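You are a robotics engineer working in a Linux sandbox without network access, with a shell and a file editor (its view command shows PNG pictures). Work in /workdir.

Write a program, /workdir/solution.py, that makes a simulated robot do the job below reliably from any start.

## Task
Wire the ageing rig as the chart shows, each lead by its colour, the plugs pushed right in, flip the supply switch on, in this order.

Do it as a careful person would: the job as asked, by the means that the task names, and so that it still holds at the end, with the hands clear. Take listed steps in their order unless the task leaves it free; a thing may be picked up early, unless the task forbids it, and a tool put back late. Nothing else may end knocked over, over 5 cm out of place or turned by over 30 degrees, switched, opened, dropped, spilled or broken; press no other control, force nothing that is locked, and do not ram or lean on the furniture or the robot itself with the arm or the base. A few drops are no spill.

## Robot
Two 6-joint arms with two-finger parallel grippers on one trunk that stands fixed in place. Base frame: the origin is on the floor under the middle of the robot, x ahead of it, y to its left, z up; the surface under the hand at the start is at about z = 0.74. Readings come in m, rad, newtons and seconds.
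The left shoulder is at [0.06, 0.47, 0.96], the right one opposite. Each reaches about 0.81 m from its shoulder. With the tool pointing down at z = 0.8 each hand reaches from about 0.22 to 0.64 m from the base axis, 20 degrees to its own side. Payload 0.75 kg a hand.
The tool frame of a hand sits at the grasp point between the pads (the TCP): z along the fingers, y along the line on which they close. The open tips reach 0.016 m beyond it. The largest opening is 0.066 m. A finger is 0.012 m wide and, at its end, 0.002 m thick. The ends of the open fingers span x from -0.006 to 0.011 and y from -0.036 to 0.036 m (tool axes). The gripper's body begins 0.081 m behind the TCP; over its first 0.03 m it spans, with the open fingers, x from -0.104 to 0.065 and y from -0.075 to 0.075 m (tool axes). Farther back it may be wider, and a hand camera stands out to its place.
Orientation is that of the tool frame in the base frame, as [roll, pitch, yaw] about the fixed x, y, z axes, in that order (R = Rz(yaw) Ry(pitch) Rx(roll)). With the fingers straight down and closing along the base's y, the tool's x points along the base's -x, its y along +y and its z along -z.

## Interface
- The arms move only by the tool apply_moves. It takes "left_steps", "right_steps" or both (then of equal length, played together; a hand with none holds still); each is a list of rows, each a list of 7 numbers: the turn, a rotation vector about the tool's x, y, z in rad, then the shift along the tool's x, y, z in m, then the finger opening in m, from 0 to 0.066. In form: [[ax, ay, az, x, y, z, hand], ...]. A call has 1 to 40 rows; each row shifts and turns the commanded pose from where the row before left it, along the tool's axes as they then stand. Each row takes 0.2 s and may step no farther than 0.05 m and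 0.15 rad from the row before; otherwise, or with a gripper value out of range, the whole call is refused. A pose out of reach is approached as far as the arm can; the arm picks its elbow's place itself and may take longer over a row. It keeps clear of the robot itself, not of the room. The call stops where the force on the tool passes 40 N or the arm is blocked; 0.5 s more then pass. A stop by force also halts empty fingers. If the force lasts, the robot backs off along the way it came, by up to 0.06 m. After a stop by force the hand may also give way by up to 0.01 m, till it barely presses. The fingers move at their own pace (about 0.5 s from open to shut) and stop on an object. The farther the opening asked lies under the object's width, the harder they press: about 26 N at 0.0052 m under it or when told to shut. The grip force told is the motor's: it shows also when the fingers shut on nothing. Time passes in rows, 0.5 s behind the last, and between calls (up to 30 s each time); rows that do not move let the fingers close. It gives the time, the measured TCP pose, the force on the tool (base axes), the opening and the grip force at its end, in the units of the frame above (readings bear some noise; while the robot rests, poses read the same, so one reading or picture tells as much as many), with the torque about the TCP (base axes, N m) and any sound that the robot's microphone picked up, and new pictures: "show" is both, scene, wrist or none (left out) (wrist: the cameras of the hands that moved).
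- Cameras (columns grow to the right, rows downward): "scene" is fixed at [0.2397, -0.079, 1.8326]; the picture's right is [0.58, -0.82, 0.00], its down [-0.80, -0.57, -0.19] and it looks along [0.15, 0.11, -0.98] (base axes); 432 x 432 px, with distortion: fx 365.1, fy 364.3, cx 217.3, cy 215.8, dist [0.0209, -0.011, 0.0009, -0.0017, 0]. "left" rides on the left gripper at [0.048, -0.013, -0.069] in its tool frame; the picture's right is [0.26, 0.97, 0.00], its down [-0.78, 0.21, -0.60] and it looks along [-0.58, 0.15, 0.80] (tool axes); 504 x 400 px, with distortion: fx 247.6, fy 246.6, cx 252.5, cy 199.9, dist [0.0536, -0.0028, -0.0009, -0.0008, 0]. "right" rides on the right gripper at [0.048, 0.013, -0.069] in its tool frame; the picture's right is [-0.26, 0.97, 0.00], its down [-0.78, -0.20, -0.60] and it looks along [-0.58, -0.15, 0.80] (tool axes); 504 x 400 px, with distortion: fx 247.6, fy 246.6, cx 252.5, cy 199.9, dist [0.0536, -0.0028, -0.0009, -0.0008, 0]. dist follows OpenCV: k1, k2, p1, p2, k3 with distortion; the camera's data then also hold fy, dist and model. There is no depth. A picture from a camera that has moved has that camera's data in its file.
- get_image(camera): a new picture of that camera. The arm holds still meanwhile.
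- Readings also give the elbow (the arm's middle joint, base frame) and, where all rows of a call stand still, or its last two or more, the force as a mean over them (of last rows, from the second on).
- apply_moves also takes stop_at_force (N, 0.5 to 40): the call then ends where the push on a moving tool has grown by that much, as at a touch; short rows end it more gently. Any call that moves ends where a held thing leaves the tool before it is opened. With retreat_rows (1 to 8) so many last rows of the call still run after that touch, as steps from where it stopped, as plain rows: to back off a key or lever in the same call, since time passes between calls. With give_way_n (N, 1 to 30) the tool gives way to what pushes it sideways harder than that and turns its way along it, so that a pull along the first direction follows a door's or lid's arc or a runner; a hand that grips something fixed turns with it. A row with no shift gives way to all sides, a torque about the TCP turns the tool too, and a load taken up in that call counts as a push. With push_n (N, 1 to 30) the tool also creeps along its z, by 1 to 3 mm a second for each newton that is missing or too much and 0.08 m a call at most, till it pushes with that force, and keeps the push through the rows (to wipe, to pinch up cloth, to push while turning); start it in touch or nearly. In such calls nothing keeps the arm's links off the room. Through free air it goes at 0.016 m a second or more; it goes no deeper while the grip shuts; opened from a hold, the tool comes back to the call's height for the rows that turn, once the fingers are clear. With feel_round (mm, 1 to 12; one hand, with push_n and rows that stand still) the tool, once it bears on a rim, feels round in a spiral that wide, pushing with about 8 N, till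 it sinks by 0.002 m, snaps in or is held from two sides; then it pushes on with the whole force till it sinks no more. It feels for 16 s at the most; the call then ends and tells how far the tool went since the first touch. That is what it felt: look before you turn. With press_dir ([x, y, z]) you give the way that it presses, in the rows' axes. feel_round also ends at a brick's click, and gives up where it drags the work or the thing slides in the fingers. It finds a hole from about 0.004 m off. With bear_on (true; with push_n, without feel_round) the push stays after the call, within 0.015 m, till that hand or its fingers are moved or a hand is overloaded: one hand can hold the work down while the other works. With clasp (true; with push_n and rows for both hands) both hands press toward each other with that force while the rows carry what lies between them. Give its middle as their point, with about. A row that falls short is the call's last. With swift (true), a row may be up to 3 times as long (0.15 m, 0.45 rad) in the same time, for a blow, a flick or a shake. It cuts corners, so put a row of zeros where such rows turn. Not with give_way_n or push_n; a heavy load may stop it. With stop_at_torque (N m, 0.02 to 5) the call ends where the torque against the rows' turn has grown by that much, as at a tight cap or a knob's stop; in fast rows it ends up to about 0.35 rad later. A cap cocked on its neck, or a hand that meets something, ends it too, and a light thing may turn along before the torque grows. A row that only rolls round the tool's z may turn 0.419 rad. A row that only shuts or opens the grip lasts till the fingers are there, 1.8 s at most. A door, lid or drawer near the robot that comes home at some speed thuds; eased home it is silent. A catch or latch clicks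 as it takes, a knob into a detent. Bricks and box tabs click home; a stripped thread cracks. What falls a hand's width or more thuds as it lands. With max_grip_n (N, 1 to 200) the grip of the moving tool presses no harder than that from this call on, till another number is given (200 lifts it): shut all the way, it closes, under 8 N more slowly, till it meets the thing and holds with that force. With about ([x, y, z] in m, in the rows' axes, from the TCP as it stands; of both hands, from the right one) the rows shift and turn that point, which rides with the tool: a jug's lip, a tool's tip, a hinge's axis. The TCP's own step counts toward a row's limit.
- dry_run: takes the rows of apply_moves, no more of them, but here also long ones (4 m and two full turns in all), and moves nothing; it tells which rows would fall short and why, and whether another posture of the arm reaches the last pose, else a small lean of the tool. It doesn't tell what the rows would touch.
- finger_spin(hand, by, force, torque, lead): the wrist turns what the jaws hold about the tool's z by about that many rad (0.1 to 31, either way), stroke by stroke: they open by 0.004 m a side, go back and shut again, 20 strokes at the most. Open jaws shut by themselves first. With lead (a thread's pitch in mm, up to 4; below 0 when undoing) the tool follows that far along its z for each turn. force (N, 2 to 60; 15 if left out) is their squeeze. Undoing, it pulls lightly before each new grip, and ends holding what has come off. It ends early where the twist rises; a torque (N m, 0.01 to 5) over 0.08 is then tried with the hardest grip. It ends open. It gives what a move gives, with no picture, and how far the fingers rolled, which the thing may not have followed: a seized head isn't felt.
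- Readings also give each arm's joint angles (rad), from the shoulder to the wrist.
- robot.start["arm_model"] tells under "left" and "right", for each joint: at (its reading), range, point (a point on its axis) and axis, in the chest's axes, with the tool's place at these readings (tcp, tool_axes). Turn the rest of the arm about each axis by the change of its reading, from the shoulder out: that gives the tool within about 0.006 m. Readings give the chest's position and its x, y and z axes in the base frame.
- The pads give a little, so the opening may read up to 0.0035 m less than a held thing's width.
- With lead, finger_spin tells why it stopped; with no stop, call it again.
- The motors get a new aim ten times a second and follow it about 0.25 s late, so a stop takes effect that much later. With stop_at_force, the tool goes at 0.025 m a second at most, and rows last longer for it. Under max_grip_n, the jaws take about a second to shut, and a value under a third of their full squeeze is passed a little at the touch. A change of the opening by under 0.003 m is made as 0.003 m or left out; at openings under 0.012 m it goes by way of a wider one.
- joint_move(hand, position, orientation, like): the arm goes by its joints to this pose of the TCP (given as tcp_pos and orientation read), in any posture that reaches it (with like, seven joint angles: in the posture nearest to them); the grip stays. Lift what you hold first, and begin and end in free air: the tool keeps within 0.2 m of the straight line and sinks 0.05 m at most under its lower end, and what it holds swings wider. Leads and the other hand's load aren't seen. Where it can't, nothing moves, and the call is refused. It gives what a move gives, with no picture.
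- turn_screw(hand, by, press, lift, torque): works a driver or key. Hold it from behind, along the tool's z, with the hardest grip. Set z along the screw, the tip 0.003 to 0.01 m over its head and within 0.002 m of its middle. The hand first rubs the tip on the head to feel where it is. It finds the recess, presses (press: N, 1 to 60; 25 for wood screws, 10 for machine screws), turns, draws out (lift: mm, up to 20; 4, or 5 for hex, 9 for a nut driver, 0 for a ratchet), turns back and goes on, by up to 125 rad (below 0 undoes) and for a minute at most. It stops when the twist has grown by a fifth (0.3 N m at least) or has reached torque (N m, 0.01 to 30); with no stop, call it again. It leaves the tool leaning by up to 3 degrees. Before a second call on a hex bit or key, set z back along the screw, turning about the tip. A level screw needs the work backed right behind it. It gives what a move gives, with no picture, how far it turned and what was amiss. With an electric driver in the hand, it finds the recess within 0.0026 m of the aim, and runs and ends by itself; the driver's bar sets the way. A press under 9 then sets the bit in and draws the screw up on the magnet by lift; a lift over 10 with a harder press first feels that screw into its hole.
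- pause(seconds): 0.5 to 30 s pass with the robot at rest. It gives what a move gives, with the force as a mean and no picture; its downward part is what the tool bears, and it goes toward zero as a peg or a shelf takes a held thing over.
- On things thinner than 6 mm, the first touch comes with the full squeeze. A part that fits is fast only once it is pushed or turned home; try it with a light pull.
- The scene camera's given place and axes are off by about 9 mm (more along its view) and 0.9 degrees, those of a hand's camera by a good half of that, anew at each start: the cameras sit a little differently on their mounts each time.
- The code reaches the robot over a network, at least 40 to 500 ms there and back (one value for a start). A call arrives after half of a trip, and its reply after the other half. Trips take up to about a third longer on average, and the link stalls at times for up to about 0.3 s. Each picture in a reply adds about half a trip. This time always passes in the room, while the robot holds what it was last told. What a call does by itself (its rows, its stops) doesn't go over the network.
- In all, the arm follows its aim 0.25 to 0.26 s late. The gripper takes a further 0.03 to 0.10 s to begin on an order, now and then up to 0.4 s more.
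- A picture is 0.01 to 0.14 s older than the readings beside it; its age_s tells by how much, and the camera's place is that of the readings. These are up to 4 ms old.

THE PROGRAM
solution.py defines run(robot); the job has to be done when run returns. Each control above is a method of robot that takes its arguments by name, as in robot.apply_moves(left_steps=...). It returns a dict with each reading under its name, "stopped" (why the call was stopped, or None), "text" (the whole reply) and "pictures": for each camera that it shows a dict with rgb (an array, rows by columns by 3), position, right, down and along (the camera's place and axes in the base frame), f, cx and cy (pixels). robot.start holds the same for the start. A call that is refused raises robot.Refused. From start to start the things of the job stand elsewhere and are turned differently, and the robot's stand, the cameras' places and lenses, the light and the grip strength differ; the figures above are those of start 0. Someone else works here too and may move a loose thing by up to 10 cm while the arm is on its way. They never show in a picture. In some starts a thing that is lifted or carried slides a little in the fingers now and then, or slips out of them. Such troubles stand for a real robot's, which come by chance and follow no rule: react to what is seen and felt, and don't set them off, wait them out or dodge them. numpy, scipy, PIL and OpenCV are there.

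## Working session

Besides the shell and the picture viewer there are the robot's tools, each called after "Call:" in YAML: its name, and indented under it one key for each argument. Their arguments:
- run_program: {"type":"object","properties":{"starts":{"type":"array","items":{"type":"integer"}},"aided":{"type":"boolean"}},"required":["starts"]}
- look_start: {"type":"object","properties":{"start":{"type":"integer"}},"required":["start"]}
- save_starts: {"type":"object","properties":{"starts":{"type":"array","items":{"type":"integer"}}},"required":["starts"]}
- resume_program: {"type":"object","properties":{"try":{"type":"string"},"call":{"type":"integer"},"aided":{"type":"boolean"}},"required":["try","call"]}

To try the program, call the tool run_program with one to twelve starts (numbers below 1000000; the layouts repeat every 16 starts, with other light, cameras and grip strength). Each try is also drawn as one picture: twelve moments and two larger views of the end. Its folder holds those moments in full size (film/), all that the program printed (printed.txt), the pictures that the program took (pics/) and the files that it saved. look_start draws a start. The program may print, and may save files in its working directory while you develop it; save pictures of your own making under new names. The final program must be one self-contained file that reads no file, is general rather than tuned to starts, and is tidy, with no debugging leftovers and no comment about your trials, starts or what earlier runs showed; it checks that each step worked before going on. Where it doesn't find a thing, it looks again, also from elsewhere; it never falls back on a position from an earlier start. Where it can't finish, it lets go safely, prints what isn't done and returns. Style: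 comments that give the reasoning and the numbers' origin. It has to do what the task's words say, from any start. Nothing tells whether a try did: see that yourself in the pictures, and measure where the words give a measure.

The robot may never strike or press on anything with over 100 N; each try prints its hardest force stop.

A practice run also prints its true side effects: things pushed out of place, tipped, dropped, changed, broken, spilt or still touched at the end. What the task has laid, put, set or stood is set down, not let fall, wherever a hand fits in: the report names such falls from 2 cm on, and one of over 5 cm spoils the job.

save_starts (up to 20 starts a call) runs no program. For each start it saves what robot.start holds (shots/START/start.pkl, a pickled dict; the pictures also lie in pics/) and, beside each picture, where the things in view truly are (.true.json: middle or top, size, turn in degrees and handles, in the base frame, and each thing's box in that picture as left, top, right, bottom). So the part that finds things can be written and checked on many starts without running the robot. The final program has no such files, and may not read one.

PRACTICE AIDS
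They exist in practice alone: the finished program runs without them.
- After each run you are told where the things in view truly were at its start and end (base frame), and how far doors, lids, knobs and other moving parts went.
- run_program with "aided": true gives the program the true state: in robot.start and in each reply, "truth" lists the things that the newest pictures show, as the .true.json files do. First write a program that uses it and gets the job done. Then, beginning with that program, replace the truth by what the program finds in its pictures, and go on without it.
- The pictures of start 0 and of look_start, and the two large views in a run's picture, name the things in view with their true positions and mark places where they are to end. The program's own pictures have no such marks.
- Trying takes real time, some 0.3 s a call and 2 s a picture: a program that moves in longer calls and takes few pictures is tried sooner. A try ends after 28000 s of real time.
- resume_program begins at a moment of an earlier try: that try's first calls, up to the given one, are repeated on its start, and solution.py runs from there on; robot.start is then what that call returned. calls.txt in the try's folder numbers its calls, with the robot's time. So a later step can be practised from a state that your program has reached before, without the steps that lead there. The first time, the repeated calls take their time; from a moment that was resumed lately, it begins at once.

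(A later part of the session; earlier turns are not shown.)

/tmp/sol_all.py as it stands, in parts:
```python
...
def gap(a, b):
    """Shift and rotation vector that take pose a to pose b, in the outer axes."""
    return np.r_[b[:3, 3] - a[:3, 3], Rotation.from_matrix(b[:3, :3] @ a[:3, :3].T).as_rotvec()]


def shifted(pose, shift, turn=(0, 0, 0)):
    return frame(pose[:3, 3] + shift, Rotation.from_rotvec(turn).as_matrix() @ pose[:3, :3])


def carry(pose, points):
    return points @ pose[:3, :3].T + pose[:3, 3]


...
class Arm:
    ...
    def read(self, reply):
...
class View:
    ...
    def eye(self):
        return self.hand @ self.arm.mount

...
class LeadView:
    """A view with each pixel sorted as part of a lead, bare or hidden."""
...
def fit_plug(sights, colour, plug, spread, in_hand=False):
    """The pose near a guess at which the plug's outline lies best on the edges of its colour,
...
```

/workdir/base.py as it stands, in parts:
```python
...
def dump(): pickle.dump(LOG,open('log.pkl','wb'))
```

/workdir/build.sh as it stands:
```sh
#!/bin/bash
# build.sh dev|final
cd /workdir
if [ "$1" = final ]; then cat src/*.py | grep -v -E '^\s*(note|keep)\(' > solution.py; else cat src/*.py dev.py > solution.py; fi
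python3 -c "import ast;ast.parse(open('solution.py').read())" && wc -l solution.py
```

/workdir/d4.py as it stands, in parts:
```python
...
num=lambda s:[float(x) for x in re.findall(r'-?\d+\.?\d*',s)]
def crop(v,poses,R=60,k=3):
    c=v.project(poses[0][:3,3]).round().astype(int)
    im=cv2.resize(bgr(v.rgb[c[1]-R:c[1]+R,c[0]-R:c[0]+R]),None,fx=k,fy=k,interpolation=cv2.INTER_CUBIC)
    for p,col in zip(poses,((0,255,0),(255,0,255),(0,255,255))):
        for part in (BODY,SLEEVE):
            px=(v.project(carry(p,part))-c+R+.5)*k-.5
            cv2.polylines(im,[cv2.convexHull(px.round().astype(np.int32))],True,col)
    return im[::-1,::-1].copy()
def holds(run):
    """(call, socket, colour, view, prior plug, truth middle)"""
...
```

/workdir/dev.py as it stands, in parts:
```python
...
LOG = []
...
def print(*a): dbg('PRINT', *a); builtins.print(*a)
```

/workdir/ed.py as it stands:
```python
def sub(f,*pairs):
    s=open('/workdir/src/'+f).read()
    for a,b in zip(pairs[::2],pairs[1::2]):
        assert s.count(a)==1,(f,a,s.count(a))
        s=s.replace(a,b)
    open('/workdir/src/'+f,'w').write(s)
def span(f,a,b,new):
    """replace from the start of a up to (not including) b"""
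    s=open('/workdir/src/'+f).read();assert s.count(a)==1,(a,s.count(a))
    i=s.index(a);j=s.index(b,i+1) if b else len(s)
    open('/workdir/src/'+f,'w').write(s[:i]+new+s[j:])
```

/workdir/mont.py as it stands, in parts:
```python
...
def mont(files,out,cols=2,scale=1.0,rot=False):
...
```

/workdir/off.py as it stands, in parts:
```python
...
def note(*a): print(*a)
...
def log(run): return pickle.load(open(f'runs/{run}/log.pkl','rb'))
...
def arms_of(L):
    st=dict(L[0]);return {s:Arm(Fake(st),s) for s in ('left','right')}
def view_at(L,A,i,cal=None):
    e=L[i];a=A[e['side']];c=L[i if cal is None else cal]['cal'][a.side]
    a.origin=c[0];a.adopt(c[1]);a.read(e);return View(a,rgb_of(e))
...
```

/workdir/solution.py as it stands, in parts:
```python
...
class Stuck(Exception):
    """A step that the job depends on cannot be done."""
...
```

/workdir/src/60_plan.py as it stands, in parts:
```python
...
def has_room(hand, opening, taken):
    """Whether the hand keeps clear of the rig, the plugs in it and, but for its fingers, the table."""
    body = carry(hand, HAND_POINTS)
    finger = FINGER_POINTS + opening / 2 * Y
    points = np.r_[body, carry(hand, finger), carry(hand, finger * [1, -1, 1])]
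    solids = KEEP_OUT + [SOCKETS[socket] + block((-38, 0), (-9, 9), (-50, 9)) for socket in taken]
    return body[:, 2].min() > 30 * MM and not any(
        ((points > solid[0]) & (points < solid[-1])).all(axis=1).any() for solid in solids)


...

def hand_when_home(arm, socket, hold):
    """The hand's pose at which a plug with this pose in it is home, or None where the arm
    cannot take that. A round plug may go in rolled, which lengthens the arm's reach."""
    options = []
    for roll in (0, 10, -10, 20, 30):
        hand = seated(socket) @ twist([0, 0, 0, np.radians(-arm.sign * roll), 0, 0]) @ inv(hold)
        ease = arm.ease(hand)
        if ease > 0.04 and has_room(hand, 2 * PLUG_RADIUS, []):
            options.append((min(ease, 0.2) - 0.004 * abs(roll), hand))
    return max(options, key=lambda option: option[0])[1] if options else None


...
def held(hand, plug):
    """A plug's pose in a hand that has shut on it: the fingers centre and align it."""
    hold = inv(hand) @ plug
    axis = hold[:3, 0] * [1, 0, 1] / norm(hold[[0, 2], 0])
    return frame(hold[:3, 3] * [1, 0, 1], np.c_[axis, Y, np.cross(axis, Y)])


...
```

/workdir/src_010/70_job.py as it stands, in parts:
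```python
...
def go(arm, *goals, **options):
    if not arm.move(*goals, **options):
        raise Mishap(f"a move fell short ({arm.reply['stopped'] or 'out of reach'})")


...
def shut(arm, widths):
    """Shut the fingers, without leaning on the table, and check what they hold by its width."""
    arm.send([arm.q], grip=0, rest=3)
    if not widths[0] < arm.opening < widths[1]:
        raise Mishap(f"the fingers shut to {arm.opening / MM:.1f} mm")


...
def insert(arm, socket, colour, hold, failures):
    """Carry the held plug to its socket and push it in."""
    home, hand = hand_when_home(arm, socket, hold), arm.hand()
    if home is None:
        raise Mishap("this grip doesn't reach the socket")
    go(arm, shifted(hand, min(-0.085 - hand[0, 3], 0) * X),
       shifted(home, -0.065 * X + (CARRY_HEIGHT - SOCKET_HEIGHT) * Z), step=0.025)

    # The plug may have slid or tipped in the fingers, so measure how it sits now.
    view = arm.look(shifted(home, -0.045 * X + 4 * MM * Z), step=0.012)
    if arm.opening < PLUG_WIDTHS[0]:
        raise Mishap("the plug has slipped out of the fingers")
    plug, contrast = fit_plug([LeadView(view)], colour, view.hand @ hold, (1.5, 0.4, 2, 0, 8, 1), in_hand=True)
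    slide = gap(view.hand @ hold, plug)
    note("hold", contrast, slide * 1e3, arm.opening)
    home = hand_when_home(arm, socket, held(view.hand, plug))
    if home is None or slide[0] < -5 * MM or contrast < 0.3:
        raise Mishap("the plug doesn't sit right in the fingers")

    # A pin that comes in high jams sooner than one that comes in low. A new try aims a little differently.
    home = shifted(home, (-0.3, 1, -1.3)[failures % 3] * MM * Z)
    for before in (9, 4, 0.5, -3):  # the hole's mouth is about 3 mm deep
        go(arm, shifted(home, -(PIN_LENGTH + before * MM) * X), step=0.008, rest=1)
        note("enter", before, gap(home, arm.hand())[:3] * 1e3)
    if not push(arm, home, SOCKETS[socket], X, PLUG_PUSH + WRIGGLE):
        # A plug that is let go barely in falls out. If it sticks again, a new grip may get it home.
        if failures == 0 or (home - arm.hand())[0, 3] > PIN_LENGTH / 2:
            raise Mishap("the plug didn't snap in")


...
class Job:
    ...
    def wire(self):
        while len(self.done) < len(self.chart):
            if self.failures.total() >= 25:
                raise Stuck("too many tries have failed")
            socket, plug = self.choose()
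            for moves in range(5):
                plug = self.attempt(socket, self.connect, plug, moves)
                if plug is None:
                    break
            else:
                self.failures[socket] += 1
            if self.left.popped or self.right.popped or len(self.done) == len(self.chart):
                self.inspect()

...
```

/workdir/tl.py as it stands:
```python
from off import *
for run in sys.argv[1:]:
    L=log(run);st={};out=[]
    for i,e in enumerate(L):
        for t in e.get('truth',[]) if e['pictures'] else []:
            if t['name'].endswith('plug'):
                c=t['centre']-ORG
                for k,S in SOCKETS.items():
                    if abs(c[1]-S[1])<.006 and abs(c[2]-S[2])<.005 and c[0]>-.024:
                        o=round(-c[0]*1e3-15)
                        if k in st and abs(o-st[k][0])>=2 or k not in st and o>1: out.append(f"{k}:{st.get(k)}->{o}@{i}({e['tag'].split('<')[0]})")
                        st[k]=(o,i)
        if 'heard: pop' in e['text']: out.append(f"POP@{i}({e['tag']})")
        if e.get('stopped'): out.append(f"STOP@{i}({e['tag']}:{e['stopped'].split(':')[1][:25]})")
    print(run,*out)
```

View /workdir/v/a.png

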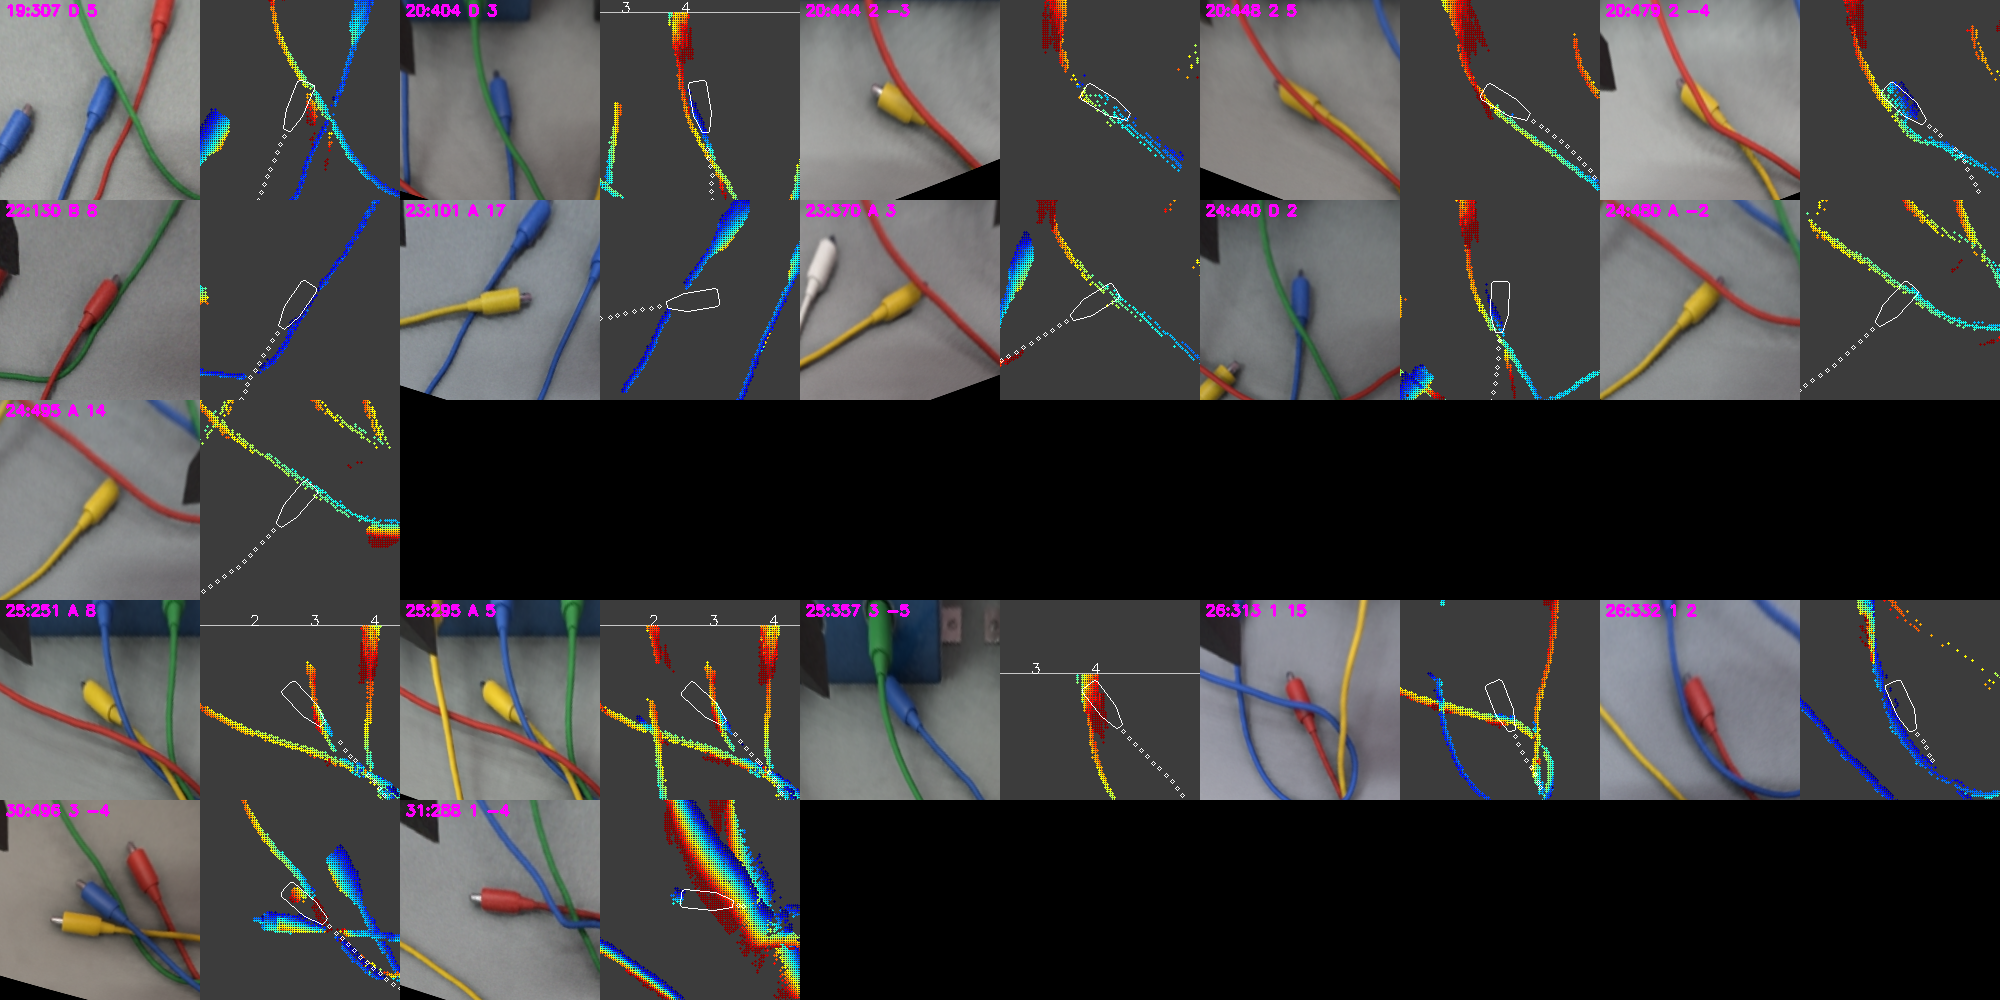

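```bash
cd /workdir; for s in 16 19 20 22 23 24 25 26 27 29 30 31; do echo -n "$s: "; grep PRINT runs/010_start$s/out.txt | sed 's/PRINT //; s/ lead to//; s/no free grip.*/NOGRIP/; s/the fingers shut to/shut/; s/a move fell short/short/; s/the plug //' | cut -c1-60 | head -12 | tr '\n' '|'; echo; done; python tl.py 010_start{16,19,20,22,23,24,25,26,27,29,30,31} | cut -c1-600
```

```text
16: 357 yellow A: NOGRIP|377 yellow A: NOGRIP|397 yellow A: NOGRIP|858 All five leads are in as the chart shows, and the supply|
19: 1954 Not finished: too many tries have failed. Sockets not w|
20: 62 white IN: didn't snap in|235 yellow 2: NOGRIP|444 yellow 2: NOGRIP|517 yellow 2: short (out of reach)|621 All five leads are in as the chart shows, and the supply|
22: 398 red 1: doesn't sit right in the fingers|401 red 1: is no longer where it was|527 All five leads are in as the chart shows, and the supply|
23: 58 white IN: NOGRIP|61 white IN: NOGRIP|64 white IN: NOGRIP|68 white IN: is no longer where it was|1007 All five leads are in as the chart shows, and the suppl|
24: 41 white IN: shut 0.6 mm|1827 Not finished: too many tries have failed. Sockets not w|
25: 223 yellow A: NOGRIP|251 yellow A: NOGRIP|341 blue 3: isn't in socket 3|422 All five leads are in as the chart shows, and the supply|
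26: 313 red 1: NOGRIP|411 green C: shut 18.2 mm|678 red 1: shut 0.0 mm|816 red 1: short (out of reach)|1828 Not finished: too many tries have failed. Sockets not w|
27: 377 white IN: shut 16.3 mm|464 white OUT: didn't snap in|1894 Not finished: too many tries have failed. Sockets not w|
29: 431 yellow 2: NOGRIP|434 yellow 2: NOGRIP|1181 yellow 2: shut 7.8 mm|1825 Not finished: too many tries have failed. Sockets not w|
30: 305 white OUT: didn't snap in|530 blue 3: NOGRIP|607 yellow 2: NOGRIP|615 blue 3: shut 0.0 mm|699 blue 3: short (stopped in row 1 (right hand): the held t|876 All five leads are in as the chart shows, and the supply|
31: 288 red 1: NOGRIP|439 red 1: short (out of reach)|524 blue 3: isn't in socket 3|680 red 1: shut 17.3 mm|692 red 1: short (out of reach)|904 red 1: shut 11.3 mm|909 red 1: NOGRIP|999 yellow 2: shut 8.0 mm|1079 red 1: short (out of reach)|1153 yellow 2: shut 11.3 mm|1320 red 1: short (out of reach)|1659 Not finished: too many tries have failed. Sockets not w|
010_start16
010_start19 B:(0, 708)->3@722(survey)
010_start20 STOP@586(push<press_home: the force on the tool pa) 1:(2, 576)->0@590(standing_out)
010_start22 STOP@453(push<insert: the force on the tool pa)
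010_start23 STOP@674(shut<take: the force on the tool pa)
010_start24
010_start25 POP@303(go<lay_down)
010_start26 STOP@411(shut<take: the force on the tool pa)
010_start27 STOP@377(shut<take: the force on the tool pa)
010_start29 STOP@1181(shut<take: the force on the tool pa)
010_start30 STOP@699(go<move_aside: the held thing left the )
010_start31 3:(1, 273)->3@286(survey) D:(0, 272)->2@286(survey) POP@442(<genexpr><park) D:(2, 430)->4@504(survey) D:(4, 529)->0@544(standing_out) 3:(3, 432)->0@641(standing_out) STOP@680(shut<take: the force on the tool pa) 3:(0, 686)->2@695(survey) STOP@695(survey<connect: the force on the tool pa) D:(0, 672)->2@728(survey) STOP@904(shut<take: the force on the tool pa) STOP@999(shut<take: the force on the tool pa) STOP@1153(shut<take: the force on the tool pa) STOP@1256(shut<take: the force on the tool pa)
```

```bash
cd /workdir; cat d5.py; for s in 20 27 30; do n=$(grep -n "snap in" runs/010_start$s/out.txt | head -1 | cut -d: -f1); sed -n "$((n-15)),$((n))p" runs/010_start$s/out.txt | cut -c1-150; echo; done
```

```text
from d4 import *
rows=[];ims=[]
for run in sys.argv[1:]:
    lines=open(f'runs/{run}/out.txt').read().splitlines()
    for i,so,col,v,pr,T,s in holds(run):
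        k=next(k for k,l in enumerate(lines) if l.startswith(f'{i} ') and ' hold ' in l)
        P=[];snap=False
        for l in lines[k+1:]:
            if '!!' in l: snap|='snap' in l
            elif ' push ' in l: P.append((float(l.split()[3]),num(l[l.index('['):])))
            else: break
        e=(pr[:3,3]-T)*1e3+s[:3]
        if not P: print(run,i,so,'nopush',e.round(1),s[:6]);ims.append(crop(v,[pr,shifted(pr,s[:3]/1e3,s[3:6]/1e3)]));continue
        rows.append((e[2],f"{run[9:]}:{i} {so} {v.arm.side[0]} err {e.round(1)} sl {s[[0,2,4]]} F{P[-1][0]:.0f} {'ok' if snap else 'NO'} first {P[0][1][:3]} last {P[-1][1][:3]} f{P[-1][1][6:]}",snap,P[-1][0]))
        if col!='white' and (not snap or abs(s[2])>2): ims.append(crop(v,[pr,shifted(pr,s[:3]/1e3,s[3:6]/1e3)]));cv2.putText(ims[-1],f'{run[9:]}:{i} {so}',(5,20),0,.6,(0,255,255),2)
for r in sorted(rows):
    if not r[2] or r[3]>19: print(r[1])
R=np.array([(r[0],r[3]) for r in rows if r[2]]);print(len(R),[(f,(R[:,1]==f).sum(),R[R[:,1]==f,0].mean().round(2),R[R[:,1]==f,0].min().round(1),R[R[:,1]==f,0].max().round(1)) for f in sorted(set(R[:,1]))])
mont(ims,'v/a.png',6,.8)
36 t94 take 0.4736 [-0.   0.   0.   0.   0.  -2.9]
39 t98 down [ 0.  -0.5  0.6 -0.  -0.9 -3.7] [ 0.9 -2.2  4.3]
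43 t105 hold 0.6626 [ 0.8  0.2  1.3 -1.  90.3 -6.6] 0.0115
44 t107 enter 9 [-21.1  -1.5   0.5]
45 t109 enter 4 [-13.1   1.    0.2]
46 t110 enter 0.5 [-10.6  -1.6   0.6]
47 t111 enter -3 [-8.3 -0.5 -0.2]
48 t113 push 3 0 [-6.7 -0.3  0.1 -4.3 -0.1  1. ] [-5.1  0.3  0.9]
49 t114 push 6 0 [-6.3 -0.1  0.   2.7 -2.2 -7.2] [-13.9   7.3   1.9]
50 t116 push 10 0 [-5.3 -0.  -0.4  1.8 -5.2 -7.6] [-14.8   5.9   3.7]
51 t117 push 15 0 [-4.5 -0.3 -0.1  2.6 -2.2 -7.3] [-23.7   8.7   3.1]
52 t118 push 19 0 [-3.9 -0.3 -0.2  3.5 -2.1 -3.9] [-22.5   3.6   1.6]
53 t120 push 22 0 [-3.6 -0.3 -0.2  3.5 -2.1 -3.9] [-31.6   9.8   1.6]
54 t123 push 18 0.002 [-3.  -0.4 -0.2 -0.  -3.1 -3.7] [-27.8   8.6   4.9]
55 t126 push 21 0.0035 [-2.2 -0.3 -0.4  2.6 -4.1 -2.3] [-27.3   4.9   4.1]
62 PRINT white lead to IN: the plug didn't snap in

438 t862 take 0.4381 [0.  0.5 0.  0.  0.  1.1]
441 t867 down [-0.1 -0.4  0.9 -4.8 -3.   4.1] [-6.4  5.1  4.6]
445 t875 hold 0.5947 [ -0.7   0.3   0.7  -0.2 -49.1   0.4] 0.0114
446 t877 enter 9 [-18.4  -0.5   2. ]
447 t878 enter 4 [-14.8  -0.4  -0.9]
448 t880 enter 0.5 [-10.3  -1.   -0.4]
449 t881 enter -3 [-8.8  0.2 -0.3]
450 t882 push 3 0 [-8.9 -0.2 -0.8  1.6  4.8 -1.9] [-12.6   5.1   4.8]
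451 t884 push 6 0 [-8.8 -0.2 -1.   0.7  7.1 -5.1] [-17.2   4.5   4. ]
452 t886 push 10 0 [-8.8 -0.3 -1.1 -0.3  7.  -3.5] [-22.6   6.2   4.1]
453 t887 push 15 0 [-8.5 -0.2 -1.1  1.7  7.2 -6.8] [-22.1   2.4   5.2]
454 t889 push 19 0 [ -8.    0.   -1.2  -0.1   7.5 -10.4] [-27.2   4.4   2. ]
455 t890 push 22 0 [-7.6  0.  -1.1 -1.1  7.2 -5.7] [-27.2   2.2   1.8]
456 t893 push 18 0.002 [-7.6 -0.1 -1.2 -3.   7.4 -8.4] [-25.6   3.3   2.3]
457 t897 push 21 0.0035 [-7.5 -0.1 -1.3 -3.   9.3 -6.3] [-30.3   5.    2.1]
464 PRINT white lead to OUT: the plug didn't snap in

279 t483 take 0.4712 [0.  0.2 0.  0.  0.  3.2]
282 t486 down [-0.4  0.5 -0.6  4.8  1.  -0.9] [-6.6  7.3  3.8]
286 t494 hold 0.6904 [ -0.7   0.2  -0.2  -0.3 -93.4  -6.3] 0.0115
287 t496 enter 9 [-17.9  -0.5  -0.4]
288 t497 enter 4 [-14.7  -0.8  -0.5]
289 t498 enter 0.5 [-10.9   0.7   0.3]
290 t499 enter -3 [-9.1 -1.5 -0.9]
291 t500 push 3 0 [-9.  -1.7 -1.  -1.9  5.4  1.6] [-6.4  0.2  4.1]
292 t501 push 6 0 [-9.1 -1.6 -1.   1.2  2.4  2.6] [-13.2   1.9   2.8]
293 t502 push 10 0 [-9.  -1.5 -1.   3.   2.4 -2.8] [-16.    2.2   0.1]
294 t504 push 15 0 [-9.  -1.4 -0.9  3.   2.4 -0.8] [-24.7   5.   -0.2]
295 t505 push 19 0 [-7.7 -1.1 -0.5  3.2 -3.6 -4.7] [-19.7  -0.8   3. ]
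296 t506 push 22 0 [-7.2 -1.  -0.   4.9 -2.5 -7.2] [-32.    4.4   0.2]
297 t509 push 18 0.002 [-7.1 -1.   0.1  4.6  0.6 -9.3] [-26.    3.4   1.5]
298 t512 push 21 0.0035 [-7.  -1.   0.1  4.7  0.6 -7.3] [-28.9   2.6   1.9]
305 PRINT white lead to OUT: the plug didn't snap in
```

```bash
cd /workdir; cat d4.py; cat > d17.py <<'E'
from d4 import *
ims=[];D=[]
for run in sys.argv[1:]:
    lines=open(f'runs/{run}/out.txt').read().splitlines()
    for i,so,col,v,pr,T,s in holds(run):
        k=next(k for k,l in enumerate(lines) if l.startswith(f'{i} ') and ' hold ' in l)
        P=[];snap=False
        for l in lines[k+1:]:
            if '!!' in l: snap|='snap' in l
            elif ' push ' in l: P.append((float(l.split()[3]),num(l[l.index('['):])))
            elif ' enter ' not in l: break
        e=(pr[:3,3]-T)*1e3
        D.append((run,i,so,col,copy.deepcopy(v),pr,T,s,snap,len(P)))
        if col=='white' or not snap or len(P)>5 or abs(s[4])>70:
            print(run[9:],i,so,'prior err',e.round(1),'slide',s[[0,2,4,5]],len(P),snap)
            ims.append(crop(v,[pr,shifted(pr,s[:3]/1e3,s[3:6]/1e3)]));cv2.putText(ims[-1],f'{run[9:]}:{i} {so}',(5,20),0,.6,(0,255,255),2)
mont(ims,'v/a.png',7,.8)
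S=np.array([d[7][:6] for d in D if d[3]!='white']);print(len(S),np.median(S,0),S.std(0))
for d in D: d[4].arm.robot=None;d[4].arm.reply=None
pickle.dump(D,open('hold10.pkl','wb'))
E
python d17.py 010_start{16,19,20,22,23,24,25,26,27,29,30,31}
```

```text
from off import *
import re
num=lambda s:[float(x) for x in re.findall(r'-?\d+\.?\d*',s)]
def crop(v,poses,R=60,k=3):
    c=v.project(poses[0][:3,3]).round().astype(int)
    im=cv2.resize(bgr(v.rgb[c[1]-R:c[1]+R,c[0]-R:c[0]+R]),None,fx=k,fy=k,interpolation=cv2.INTER_CUBIC)
    for p,col in zip(poses,((0,255,0),(255,0,255),(0,255,255))):
        for part in (BODY,SLEEVE):
            px=(v.project(carry(p,part))-c+R+.5)*k-.5
            cv2.polylines(im,[cv2.convexHull(px.round().astype(np.int32))],True,col)
    return im[::-1,::-1].copy()
def holds(run):
    """(call, socket, colour, view, prior plug, truth middle)"""
    L=log(run);A=arms_of(L);CH=dict(zip('OUT IN 1 2 3 4 A B C D'.split(),'white white red yellow blue green yellow red green blue'.split()))
    for l in open(f'runs/{run}/out.txt'):
        w=l.split()
        if len(w)<3: continue
        if w[2]=='connect': so=w[3];plug=L[int(w[0])]['around']['plug']
        if w[2]=='take': g=np.array(num(l[l.index('['):]))/1e3;seen=shifted(plug,g[:3],g[3:])
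        if w[2]=='down': j=int(w[0])+1
        if w[2]=='hold':
            i=int(w[0]);v=view_at(L,A,i);a=v.arm;a.read(L[j]);hold=held(a.hand(),shifted(seen,.5*MM*Z));pr=v.hand@hold
            t=min((t for t in L[i]['truth'] if t['name'].endswith('plug')),key=lambda t:norm(t['centre']-ORG-pr[:3,3]));T=t['centre']-ORG+.002*X;v.tilt=90-t['tilt'];v.yaw=t['yaw']+90
            yield i,so,CH[so],v,pr,T,np.array(num(l[l.index('['):]))
if __name__=='__main__':
  ims=[];R={}
  for run in sys.argv[1:]:
    for i,so,col,v,pr,T,s in holds(run):
        R.setdefault(so,[]).append([*(T-pr[:3,3])*1e3,*(pr[:3,3]-T)*1e3+s[:3],s[4]])
        if so=='IN' or so=='OUT' and run[-1] in '24':
            im=crop(v,[pr,shifted(pr,s[:3]/1e3,s[3:6]/1e3)]);cv2.putText(im,f'{run[9:]}:{i} {so}',(5,20),0,.6,(0,255,255),2);ims.append(im)
            if so=='IN':print(run,i,np.round(R[so][-1],1))
  for k,r in R.items(): print(k,'truth-prior, fit-truth, pitch',np.median(r,0).round(1),np.std(r,0).round(1))
  mont(ims,'v/a.png',5,1)
16 43 IN prior err [ 1.   0.5 -0.5] slide [  0.8   1.1 105.4 -16.3] 6 True
16 68 OUT prior err [ 1.7  0.2 -0.5] slide [  0.1   0.4  57.1 -13.9] 6 True
16 323 1 prior err [0.8 0.3 0.9] slide [ 0.2 -0.5 14.7 14.5] 6 True
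16 658 3 prior err [ 2.2  0.6 -1.4] slide [ -0.7   0.7 108.6  16.9] 8 True
19 43 IN prior err [ 0.9  0.3 -0.2] slide [ -0.2   0.8 -51.6  -5.2] 3 True
19 66 OUT prior err [ 0.2  0.3 -0.3] slide [ -0.4   1.1 -77.6  -2.3] 5 True
20 43 IN prior err [-0.1  0.2 -0.1] slide [ 0.8  1.3 90.3 -6.6] 8 False
20 74 IN prior err [ 0.3  0.4 -0.5] slide [ 0.4  1.1 19.3 -7.5] 5 True
20 99 OUT prior err [ 1.2 -0.3  0.9] slide [ -1.6  -0.3 -71.1   0.7] 5 True
20 323 1 prior err [-0.4  1.3 -1. ] slide [1.7 0.9 0.4 1.8] 6 True
22 43 IN prior err [-0.   0.4  0.5] slide [  0.   -0.1 -47.4   3.8] 4 True
22 67 OUT prior err [0.7 0.5 0.7] slide [ -0.4  -0.2 -55.    7.9] 4 True
22 392 1 prior err [0.6 0.4 0. ] slide [ -0.    0.1 -18.5 -11.8] 0 False
22 417 2 prior err [ 0.7 -0.4  0.7] slide [-0.2 -0.4 -7.8  6.4] 7 True
22 443 1 prior err [-0.3 -1.   1. ] slide [ 0.3 -0.4  4.2 10.5] 6 True
23 43 OUT prior err [1.4 0.5 0.1] slide [ -0.4  -0.1 -73.3   3. ] 4 True
23 354 D prior err [ 0.6  0.2 -1.9] slide [  -0.3    2.4 -199.5   38.7] 4 True
23 571 IN prior err [-0.1  0.3 -1.4] slide [  0.6   1.  -48.    1.2] 4 True
24 54 IN prior err [ 1.8  0.3 -0.6] slide [  0.2   1.4  95.1 -12.1] 6 True
24 80 OUT prior err [ 1.2  0.1 -0.1] slide [ -0.9   0.6 -48.9  10.4] 4 True
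25 58 IN prior err [1.7 0.4 0.2] slide [ -0.2  -0.1 -67.8   1. ] 4 True
25 81 OUT prior err [ 0.4  0.  -0. ] slide [ -0.8   0.5 -50.2   1.7] 4 True
25 204 D prior err [ 0.2 -0.  -0.1] slide [  -0.1    0.2 -111.5   20.8] 5 True
26 43 IN prior err [ 1.6 -0.4  0.3] slide [ -0.    0.3 -58.3   6.6] 5 True
26 82 OUT prior err [ 1.   0.3 -0. ] slide [ -1.    0.5 -64.    0.4] 5 True
27 391 IN prior err [ 1.7 -0.3 -0.6] slide [ -0.9   0.9 -53.2  -7.8] 5 True
27 445 OUT prior err [ 1.3 -0.4 -0. ] slide [ -0.7   0.7 -49.1   0.4] 8 False
27 476 OUT prior err [1.8 0.  0.7] slide [ -1.    0.3 -27.2   8.4] 4 True
29 44 OUT prior err [ 2.1 -0.6  0.1] slide [ -0.4  -0.4 -37.2  10.6] 5 True
29 68 IN prior err [ 0.7  0.3 -0. ] slide [ -0.4  -0.1 -38.8   3.1] 4 True
30 197 IN prior err [ 0.2 -0.4 -0.1] slide [  0.2  -0.2 -50.3   3.3] 4 True
30 286 OUT prior err [ 0.8  0.7 -0.6] slide [ -0.7  -0.2 -93.4  -6.3] 8 False
30 344 OUT prior err [1.4 0.  0.3] slide [ -0.7   0.1 -35.8   4.9] 5 True
31 44 IN prior err [1.7 0.5 0.8] slide [ -0.1  -0.2 -64.9   3.6] 5 True
31 68 OUT prior err [1.9 0.4 0.3] slide [ -0.4  -0.5 -23.1  14.8] 4 True
31 627 3 prior err [1.3 0.7 0.6] slide [-0.6  0.6 18.5  7.5] 6 True
31 1503 1 prior err [-0.   0.9  0.6] slide [0.1 0.4 4.3 7.4] 7 True
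93 [ -0.1     0.      0.279   0.    -18.8    -0.3  ] [ 0.4703  0.1811  0.6117  0.1726 31.4889  7.4782]
```

View /workdir/v/a.png

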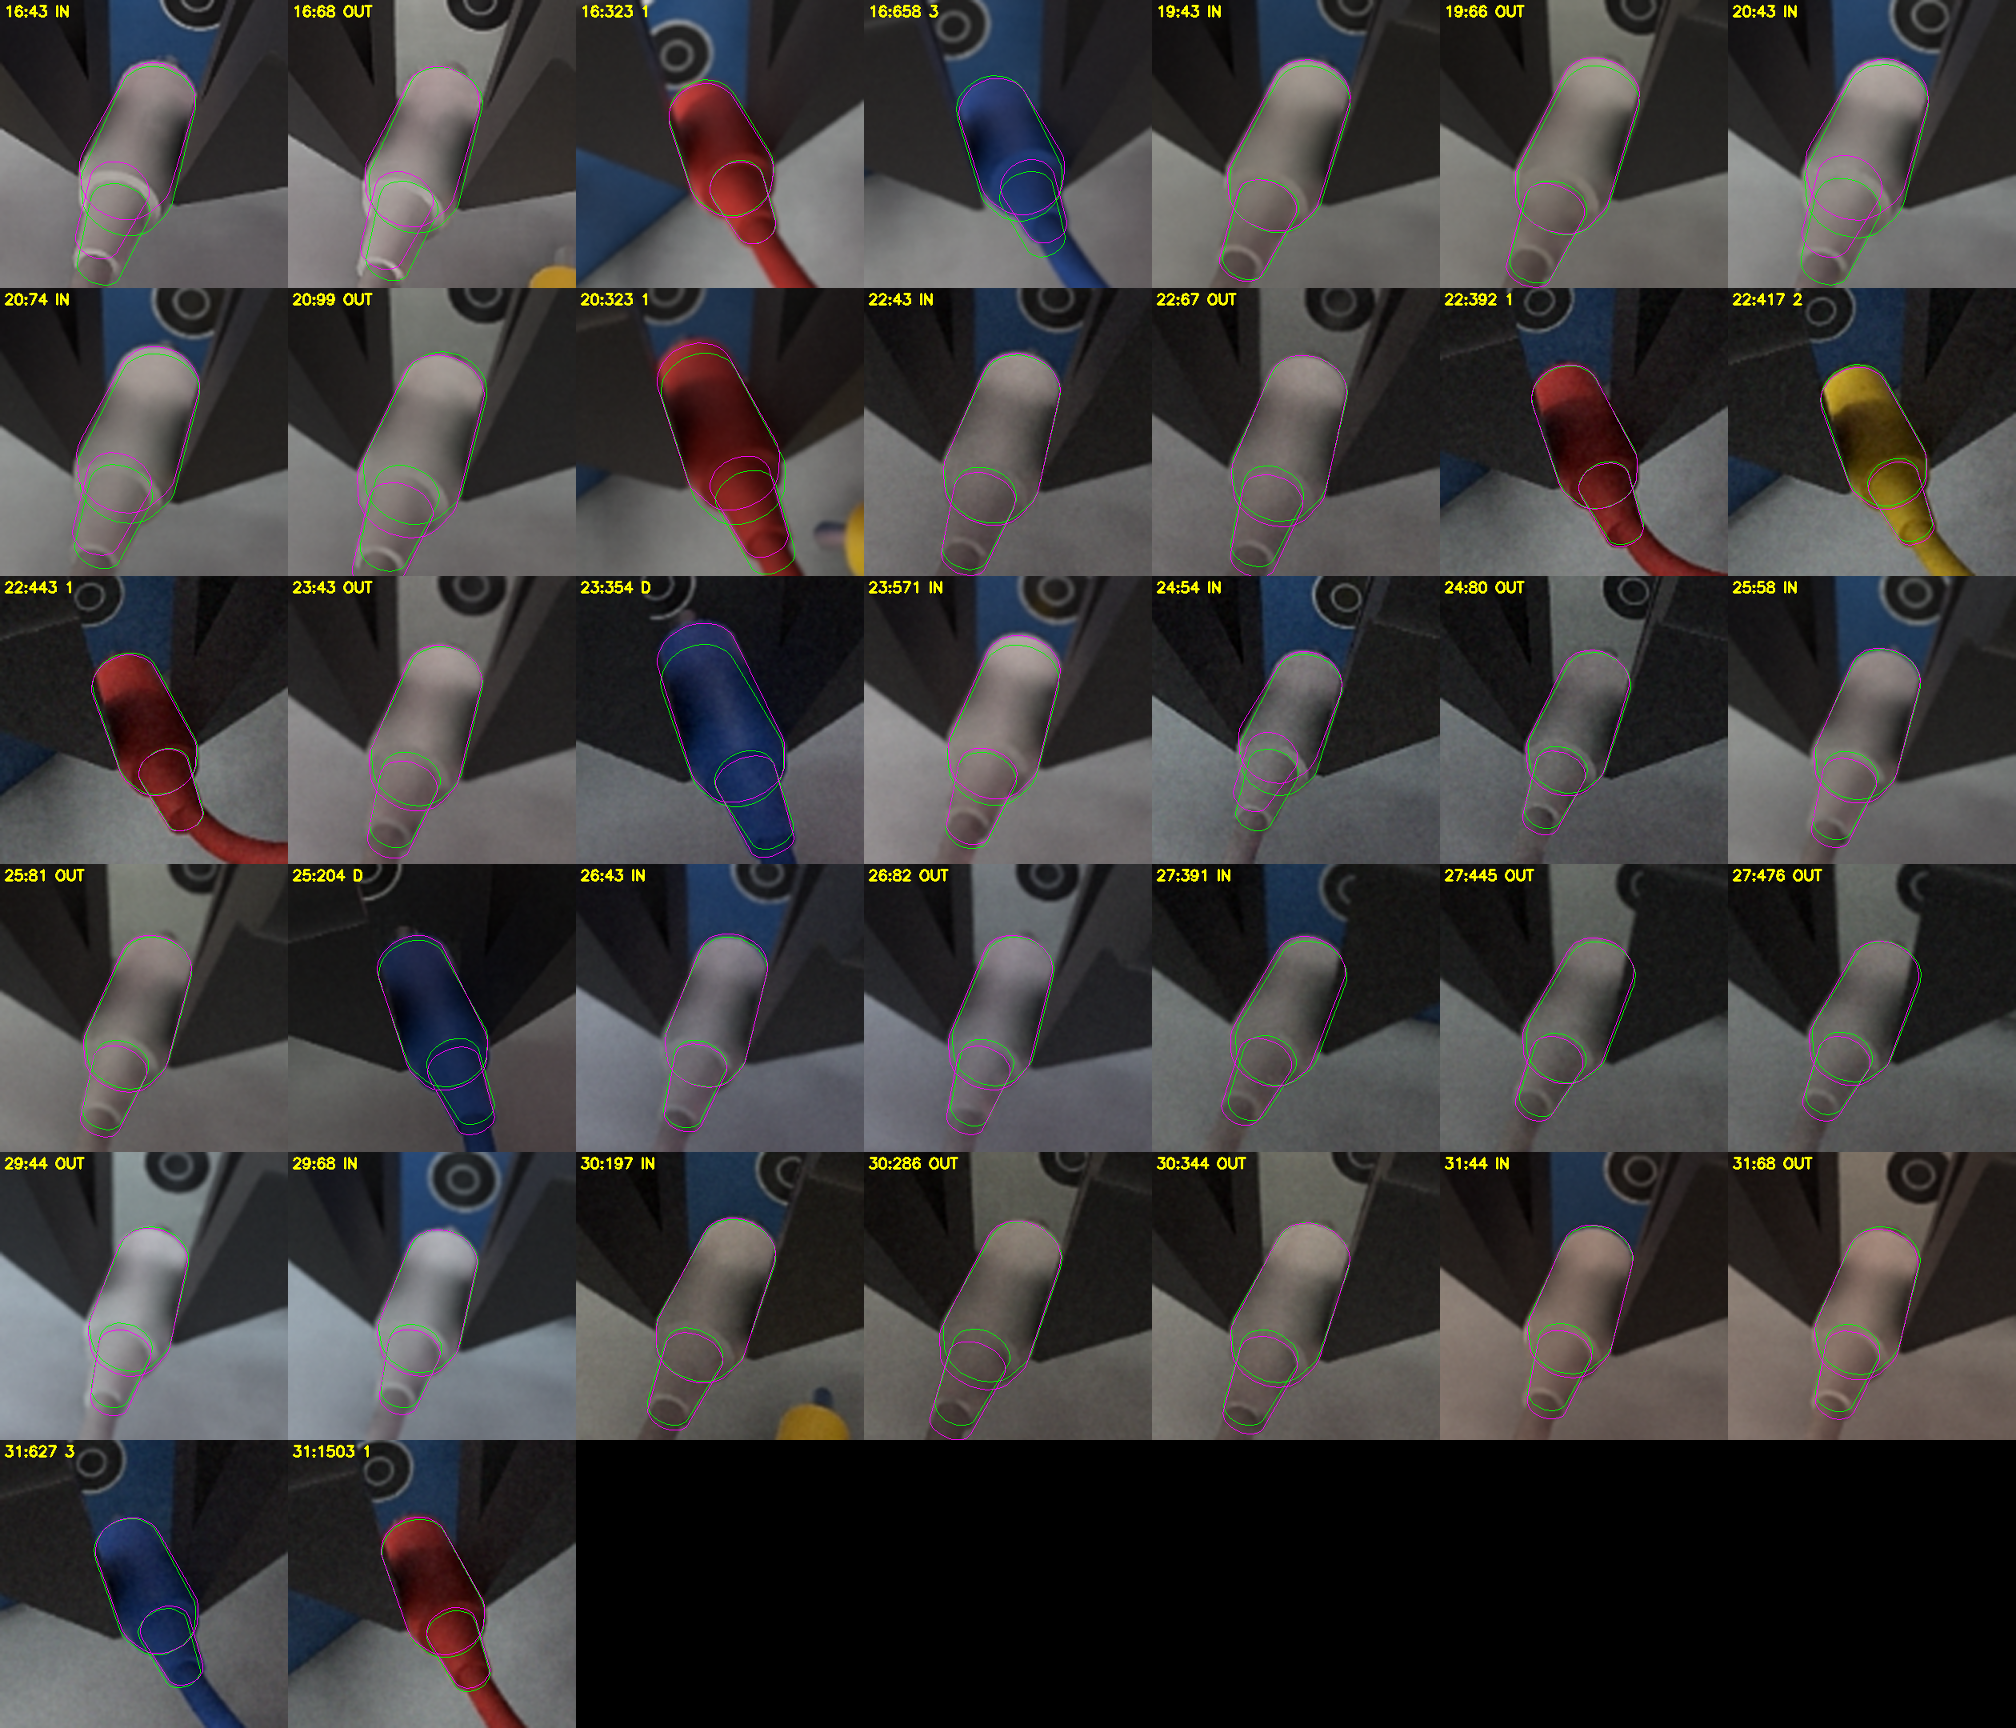

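```bash
cd /workdir; cat > d18.py <<'E'
from d4 import *
D=pickle.load(open('hold10.pkl','rb'))
for run in '1 2 4 5 7 8 12 14'.split():
    for i,so,col,v,pr,T,s in holds('009_start'+run): D.append(('009_start'+run,i,so,col,copy.deepcopy(v),pr,T,s,None,0))
for d in D: d[4].arm.robot=None;d[4].arm.reply=None
pickle.dump(D,open('holdall.pkl','wb'))
R=[]
for run,i,so,col,v,pr,T,s,snap,n in D:
    S=[LeadView(v)]
    a,ca=fit_plug(S,col,pr,(1.5,.4,.3,0,.3,1),True);b,cb=fit_plug(S,col,pr,(1.5,.4,2,0,8,1),True)
    ga,gb=gap(pr,a)*1e3,gap(pr,b)*1e3
    prt=np.degrees(np.arcsin(pr[2,0]))
    R.append((cb-ca,f"{run[:3]}/{run[9:]}:{i} {so} gain {cb-ca:.3f} c {ca:.2f} tight {ga[[0,2,4]].round(1)} wide {gb[[0,2,4]].round(1)} true dz {(T-pr[:3,3])[2]*1e3:.1f} tilt {v.tilt:.0f} prior {prt:.0f}"))
R.sort(reverse=True)
for r in R[:34]: print(r[1])
print(len(R))
E
python d18.py
```

```text
009/5:315 IN gain 0.236 c 0.52 tight [ 0.6  0.1 -0.8] wide [  -1.4   -0.9 -314.4] true dz -2.1 tilt -17 prior -0
009/1:117 B gain 0.223 c 0.33 tight [2.8 0.4 0.4] wide [ -0.1   5.2 -56.4] true dz 4.6 tilt -1 prior -1
009/2:321 IN gain 0.202 c 0.57 tight [ 1.9  0.5 -1.4] wide [   0.3    1.1 -118.1] true dz 0.5 tilt -6 prior -0
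010/20:99 OUT gain 0.132 c 0.49 tight [ 0.3 -0.1  0.4] wide [ -1.6  -0.3 -71.1] true dz -0.9 tilt 0 prior -0
009/12:116 2 gain 0.118 c 0.40 tight [-0.4  0.1  7.7] wide [  -0.5    0.  -217.3] true dz -1.3 tilt -16 prior -0
009/5:200 1 gain 0.102 c 0.55 tight [-0.8  0.3  8.3] wide [  -0.3   -0.1 -118.9] true dz -1.1 tilt -8 prior -0
010/25:58 IN gain 0.100 c 0.56 tight [ 1.5 -0.   0.8] wide [ -0.2  -0.2 -69.8] true dz -0.2 tilt 1 prior -0
010/23:354 D gain 0.098 c 0.45 tight [-0.5  0.2 -6.5] wide [  -0.3    2.4 -199. ] true dz 1.9 tilt -11 prior -0
009/4:397 D gain 0.092 c 0.43 tight [-0.3  0.1 -5.3] wide [   0.4    1.6 -198.5] true dz 1.1 tilt -14 prior -0
009/2:43 C gain 0.083 c 0.48 tight [ 1.5  0.3 -2.6] wide [  0.6   1.9 -60. ] true dz 1.2 tilt -2 prior 0
010/31:68 OUT gain 0.072 c 0.49 tight [ 0.3 -0.1  1.4] wide [ -0.3  -0.5 -23.7] true dz -0.3 tilt 0 prior -0
009/12:67 B gain 0.063 c 0.55 tight [ 0.3  0.2 -1.2] wide [ -0.3   1.3 -54.9] true dz 0.6 tilt -1 prior -0
010/25:204 D gain 0.057 c 0.47 tight [-0.9  0.  -3.9] wide [  -0.1    0.2 -111.8] true dz 0.1 tilt -5 prior -0
010/19:330 D gain 0.057 c 0.47 tight [ 2.3  0.2 -0.4] wide [  0.8   2.5 -34.7] true dz 2.1 tilt 0 prior -0
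010/19:66 OUT gain 0.055 c 0.60 tight [ 0.6  0.3 -0.8] wide [ -0.4   1.1 -78.6] true dz 0.3 tilt 0 prior -0
009/14:66 C gain 0.053 c 0.54 tight [ 1.9  0.2 -0.7] wide [  1.    1.7 -32.4] true dz 0.9 tilt -1 prior 0
010/19:92 1 gain 0.052 c 0.57 tight [ 2.5  0.1 -1.6] wide [ 0.9  1.7 -5.3] true dz 1.2 tilt 0 prior 0
010/23:571 IN gain 0.051 c 0.68 tight [1.5 0.1 0.3] wide [  0.6   0.9 -49.5] true dz 1.4 tilt 0 prior 0
010/20:74 IN gain 0.051 c 0.59 tight [0.7 0.2 0.8] wide [ 0.5  1.1 20.5] true dz 0.5 tilt -4 prior -0
009/12:360 IN gain 0.050 c 0.61 tight [0.8 0.  0.5] wide [ -0.3  -0.2 -75.1] true dz -0.1 tilt 0 prior 0
009/1:93 C gain 0.048 c 0.50 tight [-0.3  0.2 -1.1] wide [ -1.    1.1 -63.5] true dz 0.4 tilt -1 prior -0
010/27:391 IN gain 0.042 c 0.69 tight [-0.3  0.2 -1.1] wide [ -0.8   1.  -54.8] true dz 0.6 tilt 0 prior -0
010/16:658 3 gain 0.041 c 0.40 tight [ 0.7 -0.  -1.1] wide [ -0.7   0.7 109.4] true dz 1.4 tilt 8 prior 0
010/26:82 OUT gain 0.040 c 0.53 tight [-0.4  0.1 -1.1] wide [ -1.    0.5 -64. ] true dz 0.0 tilt -1 prior -0
009/7:42 3 gain 0.039 c 0.51 tight [0.8 0.2 0.7] wide [  0.    1.3 -24.8] true dz 0.5 tilt -1 prior 0
010/16:95 B gain 0.039 c 0.54 tight [ 0.5  0.2 -1. ] wide [ -0.1   1.1 -41.4] true dz 0.1 tilt -1 prior 0
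009/7:114 B gain 0.038 c 0.58 tight [ 0.4  0.3 -1.5] wide [ -0.3   1.1 -28.2] true dz 0.1 tilt 0 prior -0
010/30:430 C gain 0.038 c 0.54 tight [ 1.7  0.2 -0.6] wide [  1.    1.5 -29.6] true dz 1.0 tilt 0 prior -0
010/23:967 A gain 0.038 c 0.55 tight [ 0.3  0.2 -0.9] wide [ -0.3   1.3 -25.7] true dz 1.2 tilt 0 prior 0
010/23:329 B gain 0.037 c 0.59 tight [ 0.1  0.2 -1.1] wide [ -0.3   0.8 -43.3] true dz 0.4 tilt 0 prior -1
009/7:344 D gain 0.037 c 0.51 tight [ 0.6  0.3 -0.6] wide [ -0.3   1.3 -16. ] true dz 0.6 tilt 1 prior -0
010/24:54 IN gain 0.036 c 0.67 tight [2.6 0.2 0.3] wide [ -0.8   0.7 -59.1] true dz 0.6 tilt -1 prior 0
010/27:445 OUT gain 0.035 c 0.56 tight [-0.2  0.1 -0.1] wide [ -0.6   0.7 -50.9] true dz 0.0 tilt 0 prior -0
009/12:389 IN gain 0.034 c 0.64 tight [ 1.3 -0.   1.2] wide [ -0.3  -0.3 -44.6] true dz -0.6 tilt 1 prior -0
203
```

```bash
cd /workdir; python - <<'E'
from ed import *
sub('70_job.py','''    plug, contrast = fit_plug([LeadView(view)], colour, view.hand @ hold, (1.5, 0.4, 2, 0, 8, 1), in_hand=True)
    slide = gap(view.hand @ hold, plug)
    note("hold", contrast, slide * 1e3, arm.opening)
    home = hand_when_home(arm, socket, held(view.hand, plug))
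''','''    sights, expected = [LeadView(view)], view.hand @ hold
    plug, contrast = fit_plug(sights, colour, expected, (1.5, 0.4, 2, 0, 8, 1), in_hand=True)
    if colour == "white" and abs(gap(expected, plug)[4]) < 0.11:  # its faint outline feigns that much tilt
        plug, contrast = fit_plug(sights, colour, expected, (0.6, 0.4, 0.5, 0, 0, 1), in_hand=True)
    slide = gap(expected, plug)
    note("hold", contrast, slide * 1e3, arm.opening)
    home = hand_when_home(arm, socket, held(view.hand, plug), spare=-0.03)
''','if self.failures.total() >= 25:','if self.failures.total() >= 20:','for moves in range(5):','for moves in range(4):')
sub('60_plan.py','def hand_when_home(arm, socket, hold):','def hand_when_home(arm, socket, hold, spare=0.04):','if ease > 0.04 and','if ease > spare and')
E
cat > d18.py <<'E'
from d4 import *
D=pickle.load(open('holdall.pkl','rb'))
E={}
for run,i,so,col,v,pr,T,s,snap,n in D:
    if abs(v.tilt)>4: continue
    S=[LeadView(v)];tip=T[2]-.023*np.radians(v.tilt)
    for k,sp in dict(wide=(1.5,.4,2,0,8,1),mid=(.6,.4,.5,0,0,1),mid2=(1,.4,1,0,0,1),none=(0,0,0,0,0,0)).items():
        if col!='white' and k!='wide': continue
        a,ca=fit_plug(S,col,pr,sp,True)
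        E.setdefault((col=='white',k),[]).append([(carry(a,.023*X)[2]-tip)*1e3,ca])
for k,e in E.items(): e=np.array(e);print(k,len(e),e.mean(0).round(2),e.std(0).round(2),e.min(0).round(2),e.max(0).round(2))
E
python d18.py; python - <<'E'
from off import *
L=log('010_start31');A=arms_of(L)
for i in range(283,289):
    if L[i]['pictures']: v=view_at(L,A,i);print(i,L[i]['tag'],v.eye[:3,3],v.q,L[i]['stopped'])
E
grep -n "^28[3-8] " runs/010_start31/out.txt | cut -c1-250
```

```text
(True, 'wide') 42 [1.08 0.66] [1.03 0.06] [-1.81  0.54] [2.48 0.84]
(True, 'mid') 42 [-0.    0.63] [0.51 0.07] [-1.78  0.48] [1.15 0.83]
(True, 'mid2') 42 [0.19 0.64] [0.48 0.07] [-1.45  0.5 ] [0.98 0.83]
(True, 'none') 42 [-0.1   0.57] [0.64 0.08] [-2.3   0.41] [0.91 0.74]
(False, 'wide') 152 [0.74 0.56] [0.71 0.05] [-1.28  0.38] [2.04 0.64]
285 survey<connect [-0.1582 -0.2376  0.2126] [0.6719 0.5226 1.4962 0.2902 1.0224 0.4986] None
286 survey<connect [-0.1954 -0.1215  0.2274] [ 0.9443  0.8591  0.7967 -0.0287  1.6012  0.8657] None
287 survey<connect [-0.1953 -0.1215  0.2274] [ 0.9441  0.8594  0.7961 -0.0287  1.6015  0.8655] None
288 survey<connect [-0.2434 -0.1804  0.1934] [ 1.0009  0.4268  1.65   -0.2845  0.8392  1.1331] None
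142:288 t451 connect 1 right [-0.112 -0.161  0.007] 83.4282 0.5715 0.0094 2
143:288 PRINT red lead to 1: no free grip on the plug or its cable is within reach
144:288 t451 order 2 1
```

```bash
cd /workdir; sed -i 's/(0.6, 0.4, 0.5, 0, 0, 1), in_hand/(1, 0.4, 1, 0, 0, 1), in_hand/' src/70_job.py
cat >> dev.py <<'E'
_choose = Job.choose
def _choose2(self):
    if LOG[-1]['clock'] > 1150: raise Stuck('dev time cap')
    return _choose(self)
Job.choose = _choose2
E
./build.sh dev; python -m py_compile solution.py
```

```text
1457 solution.py
```

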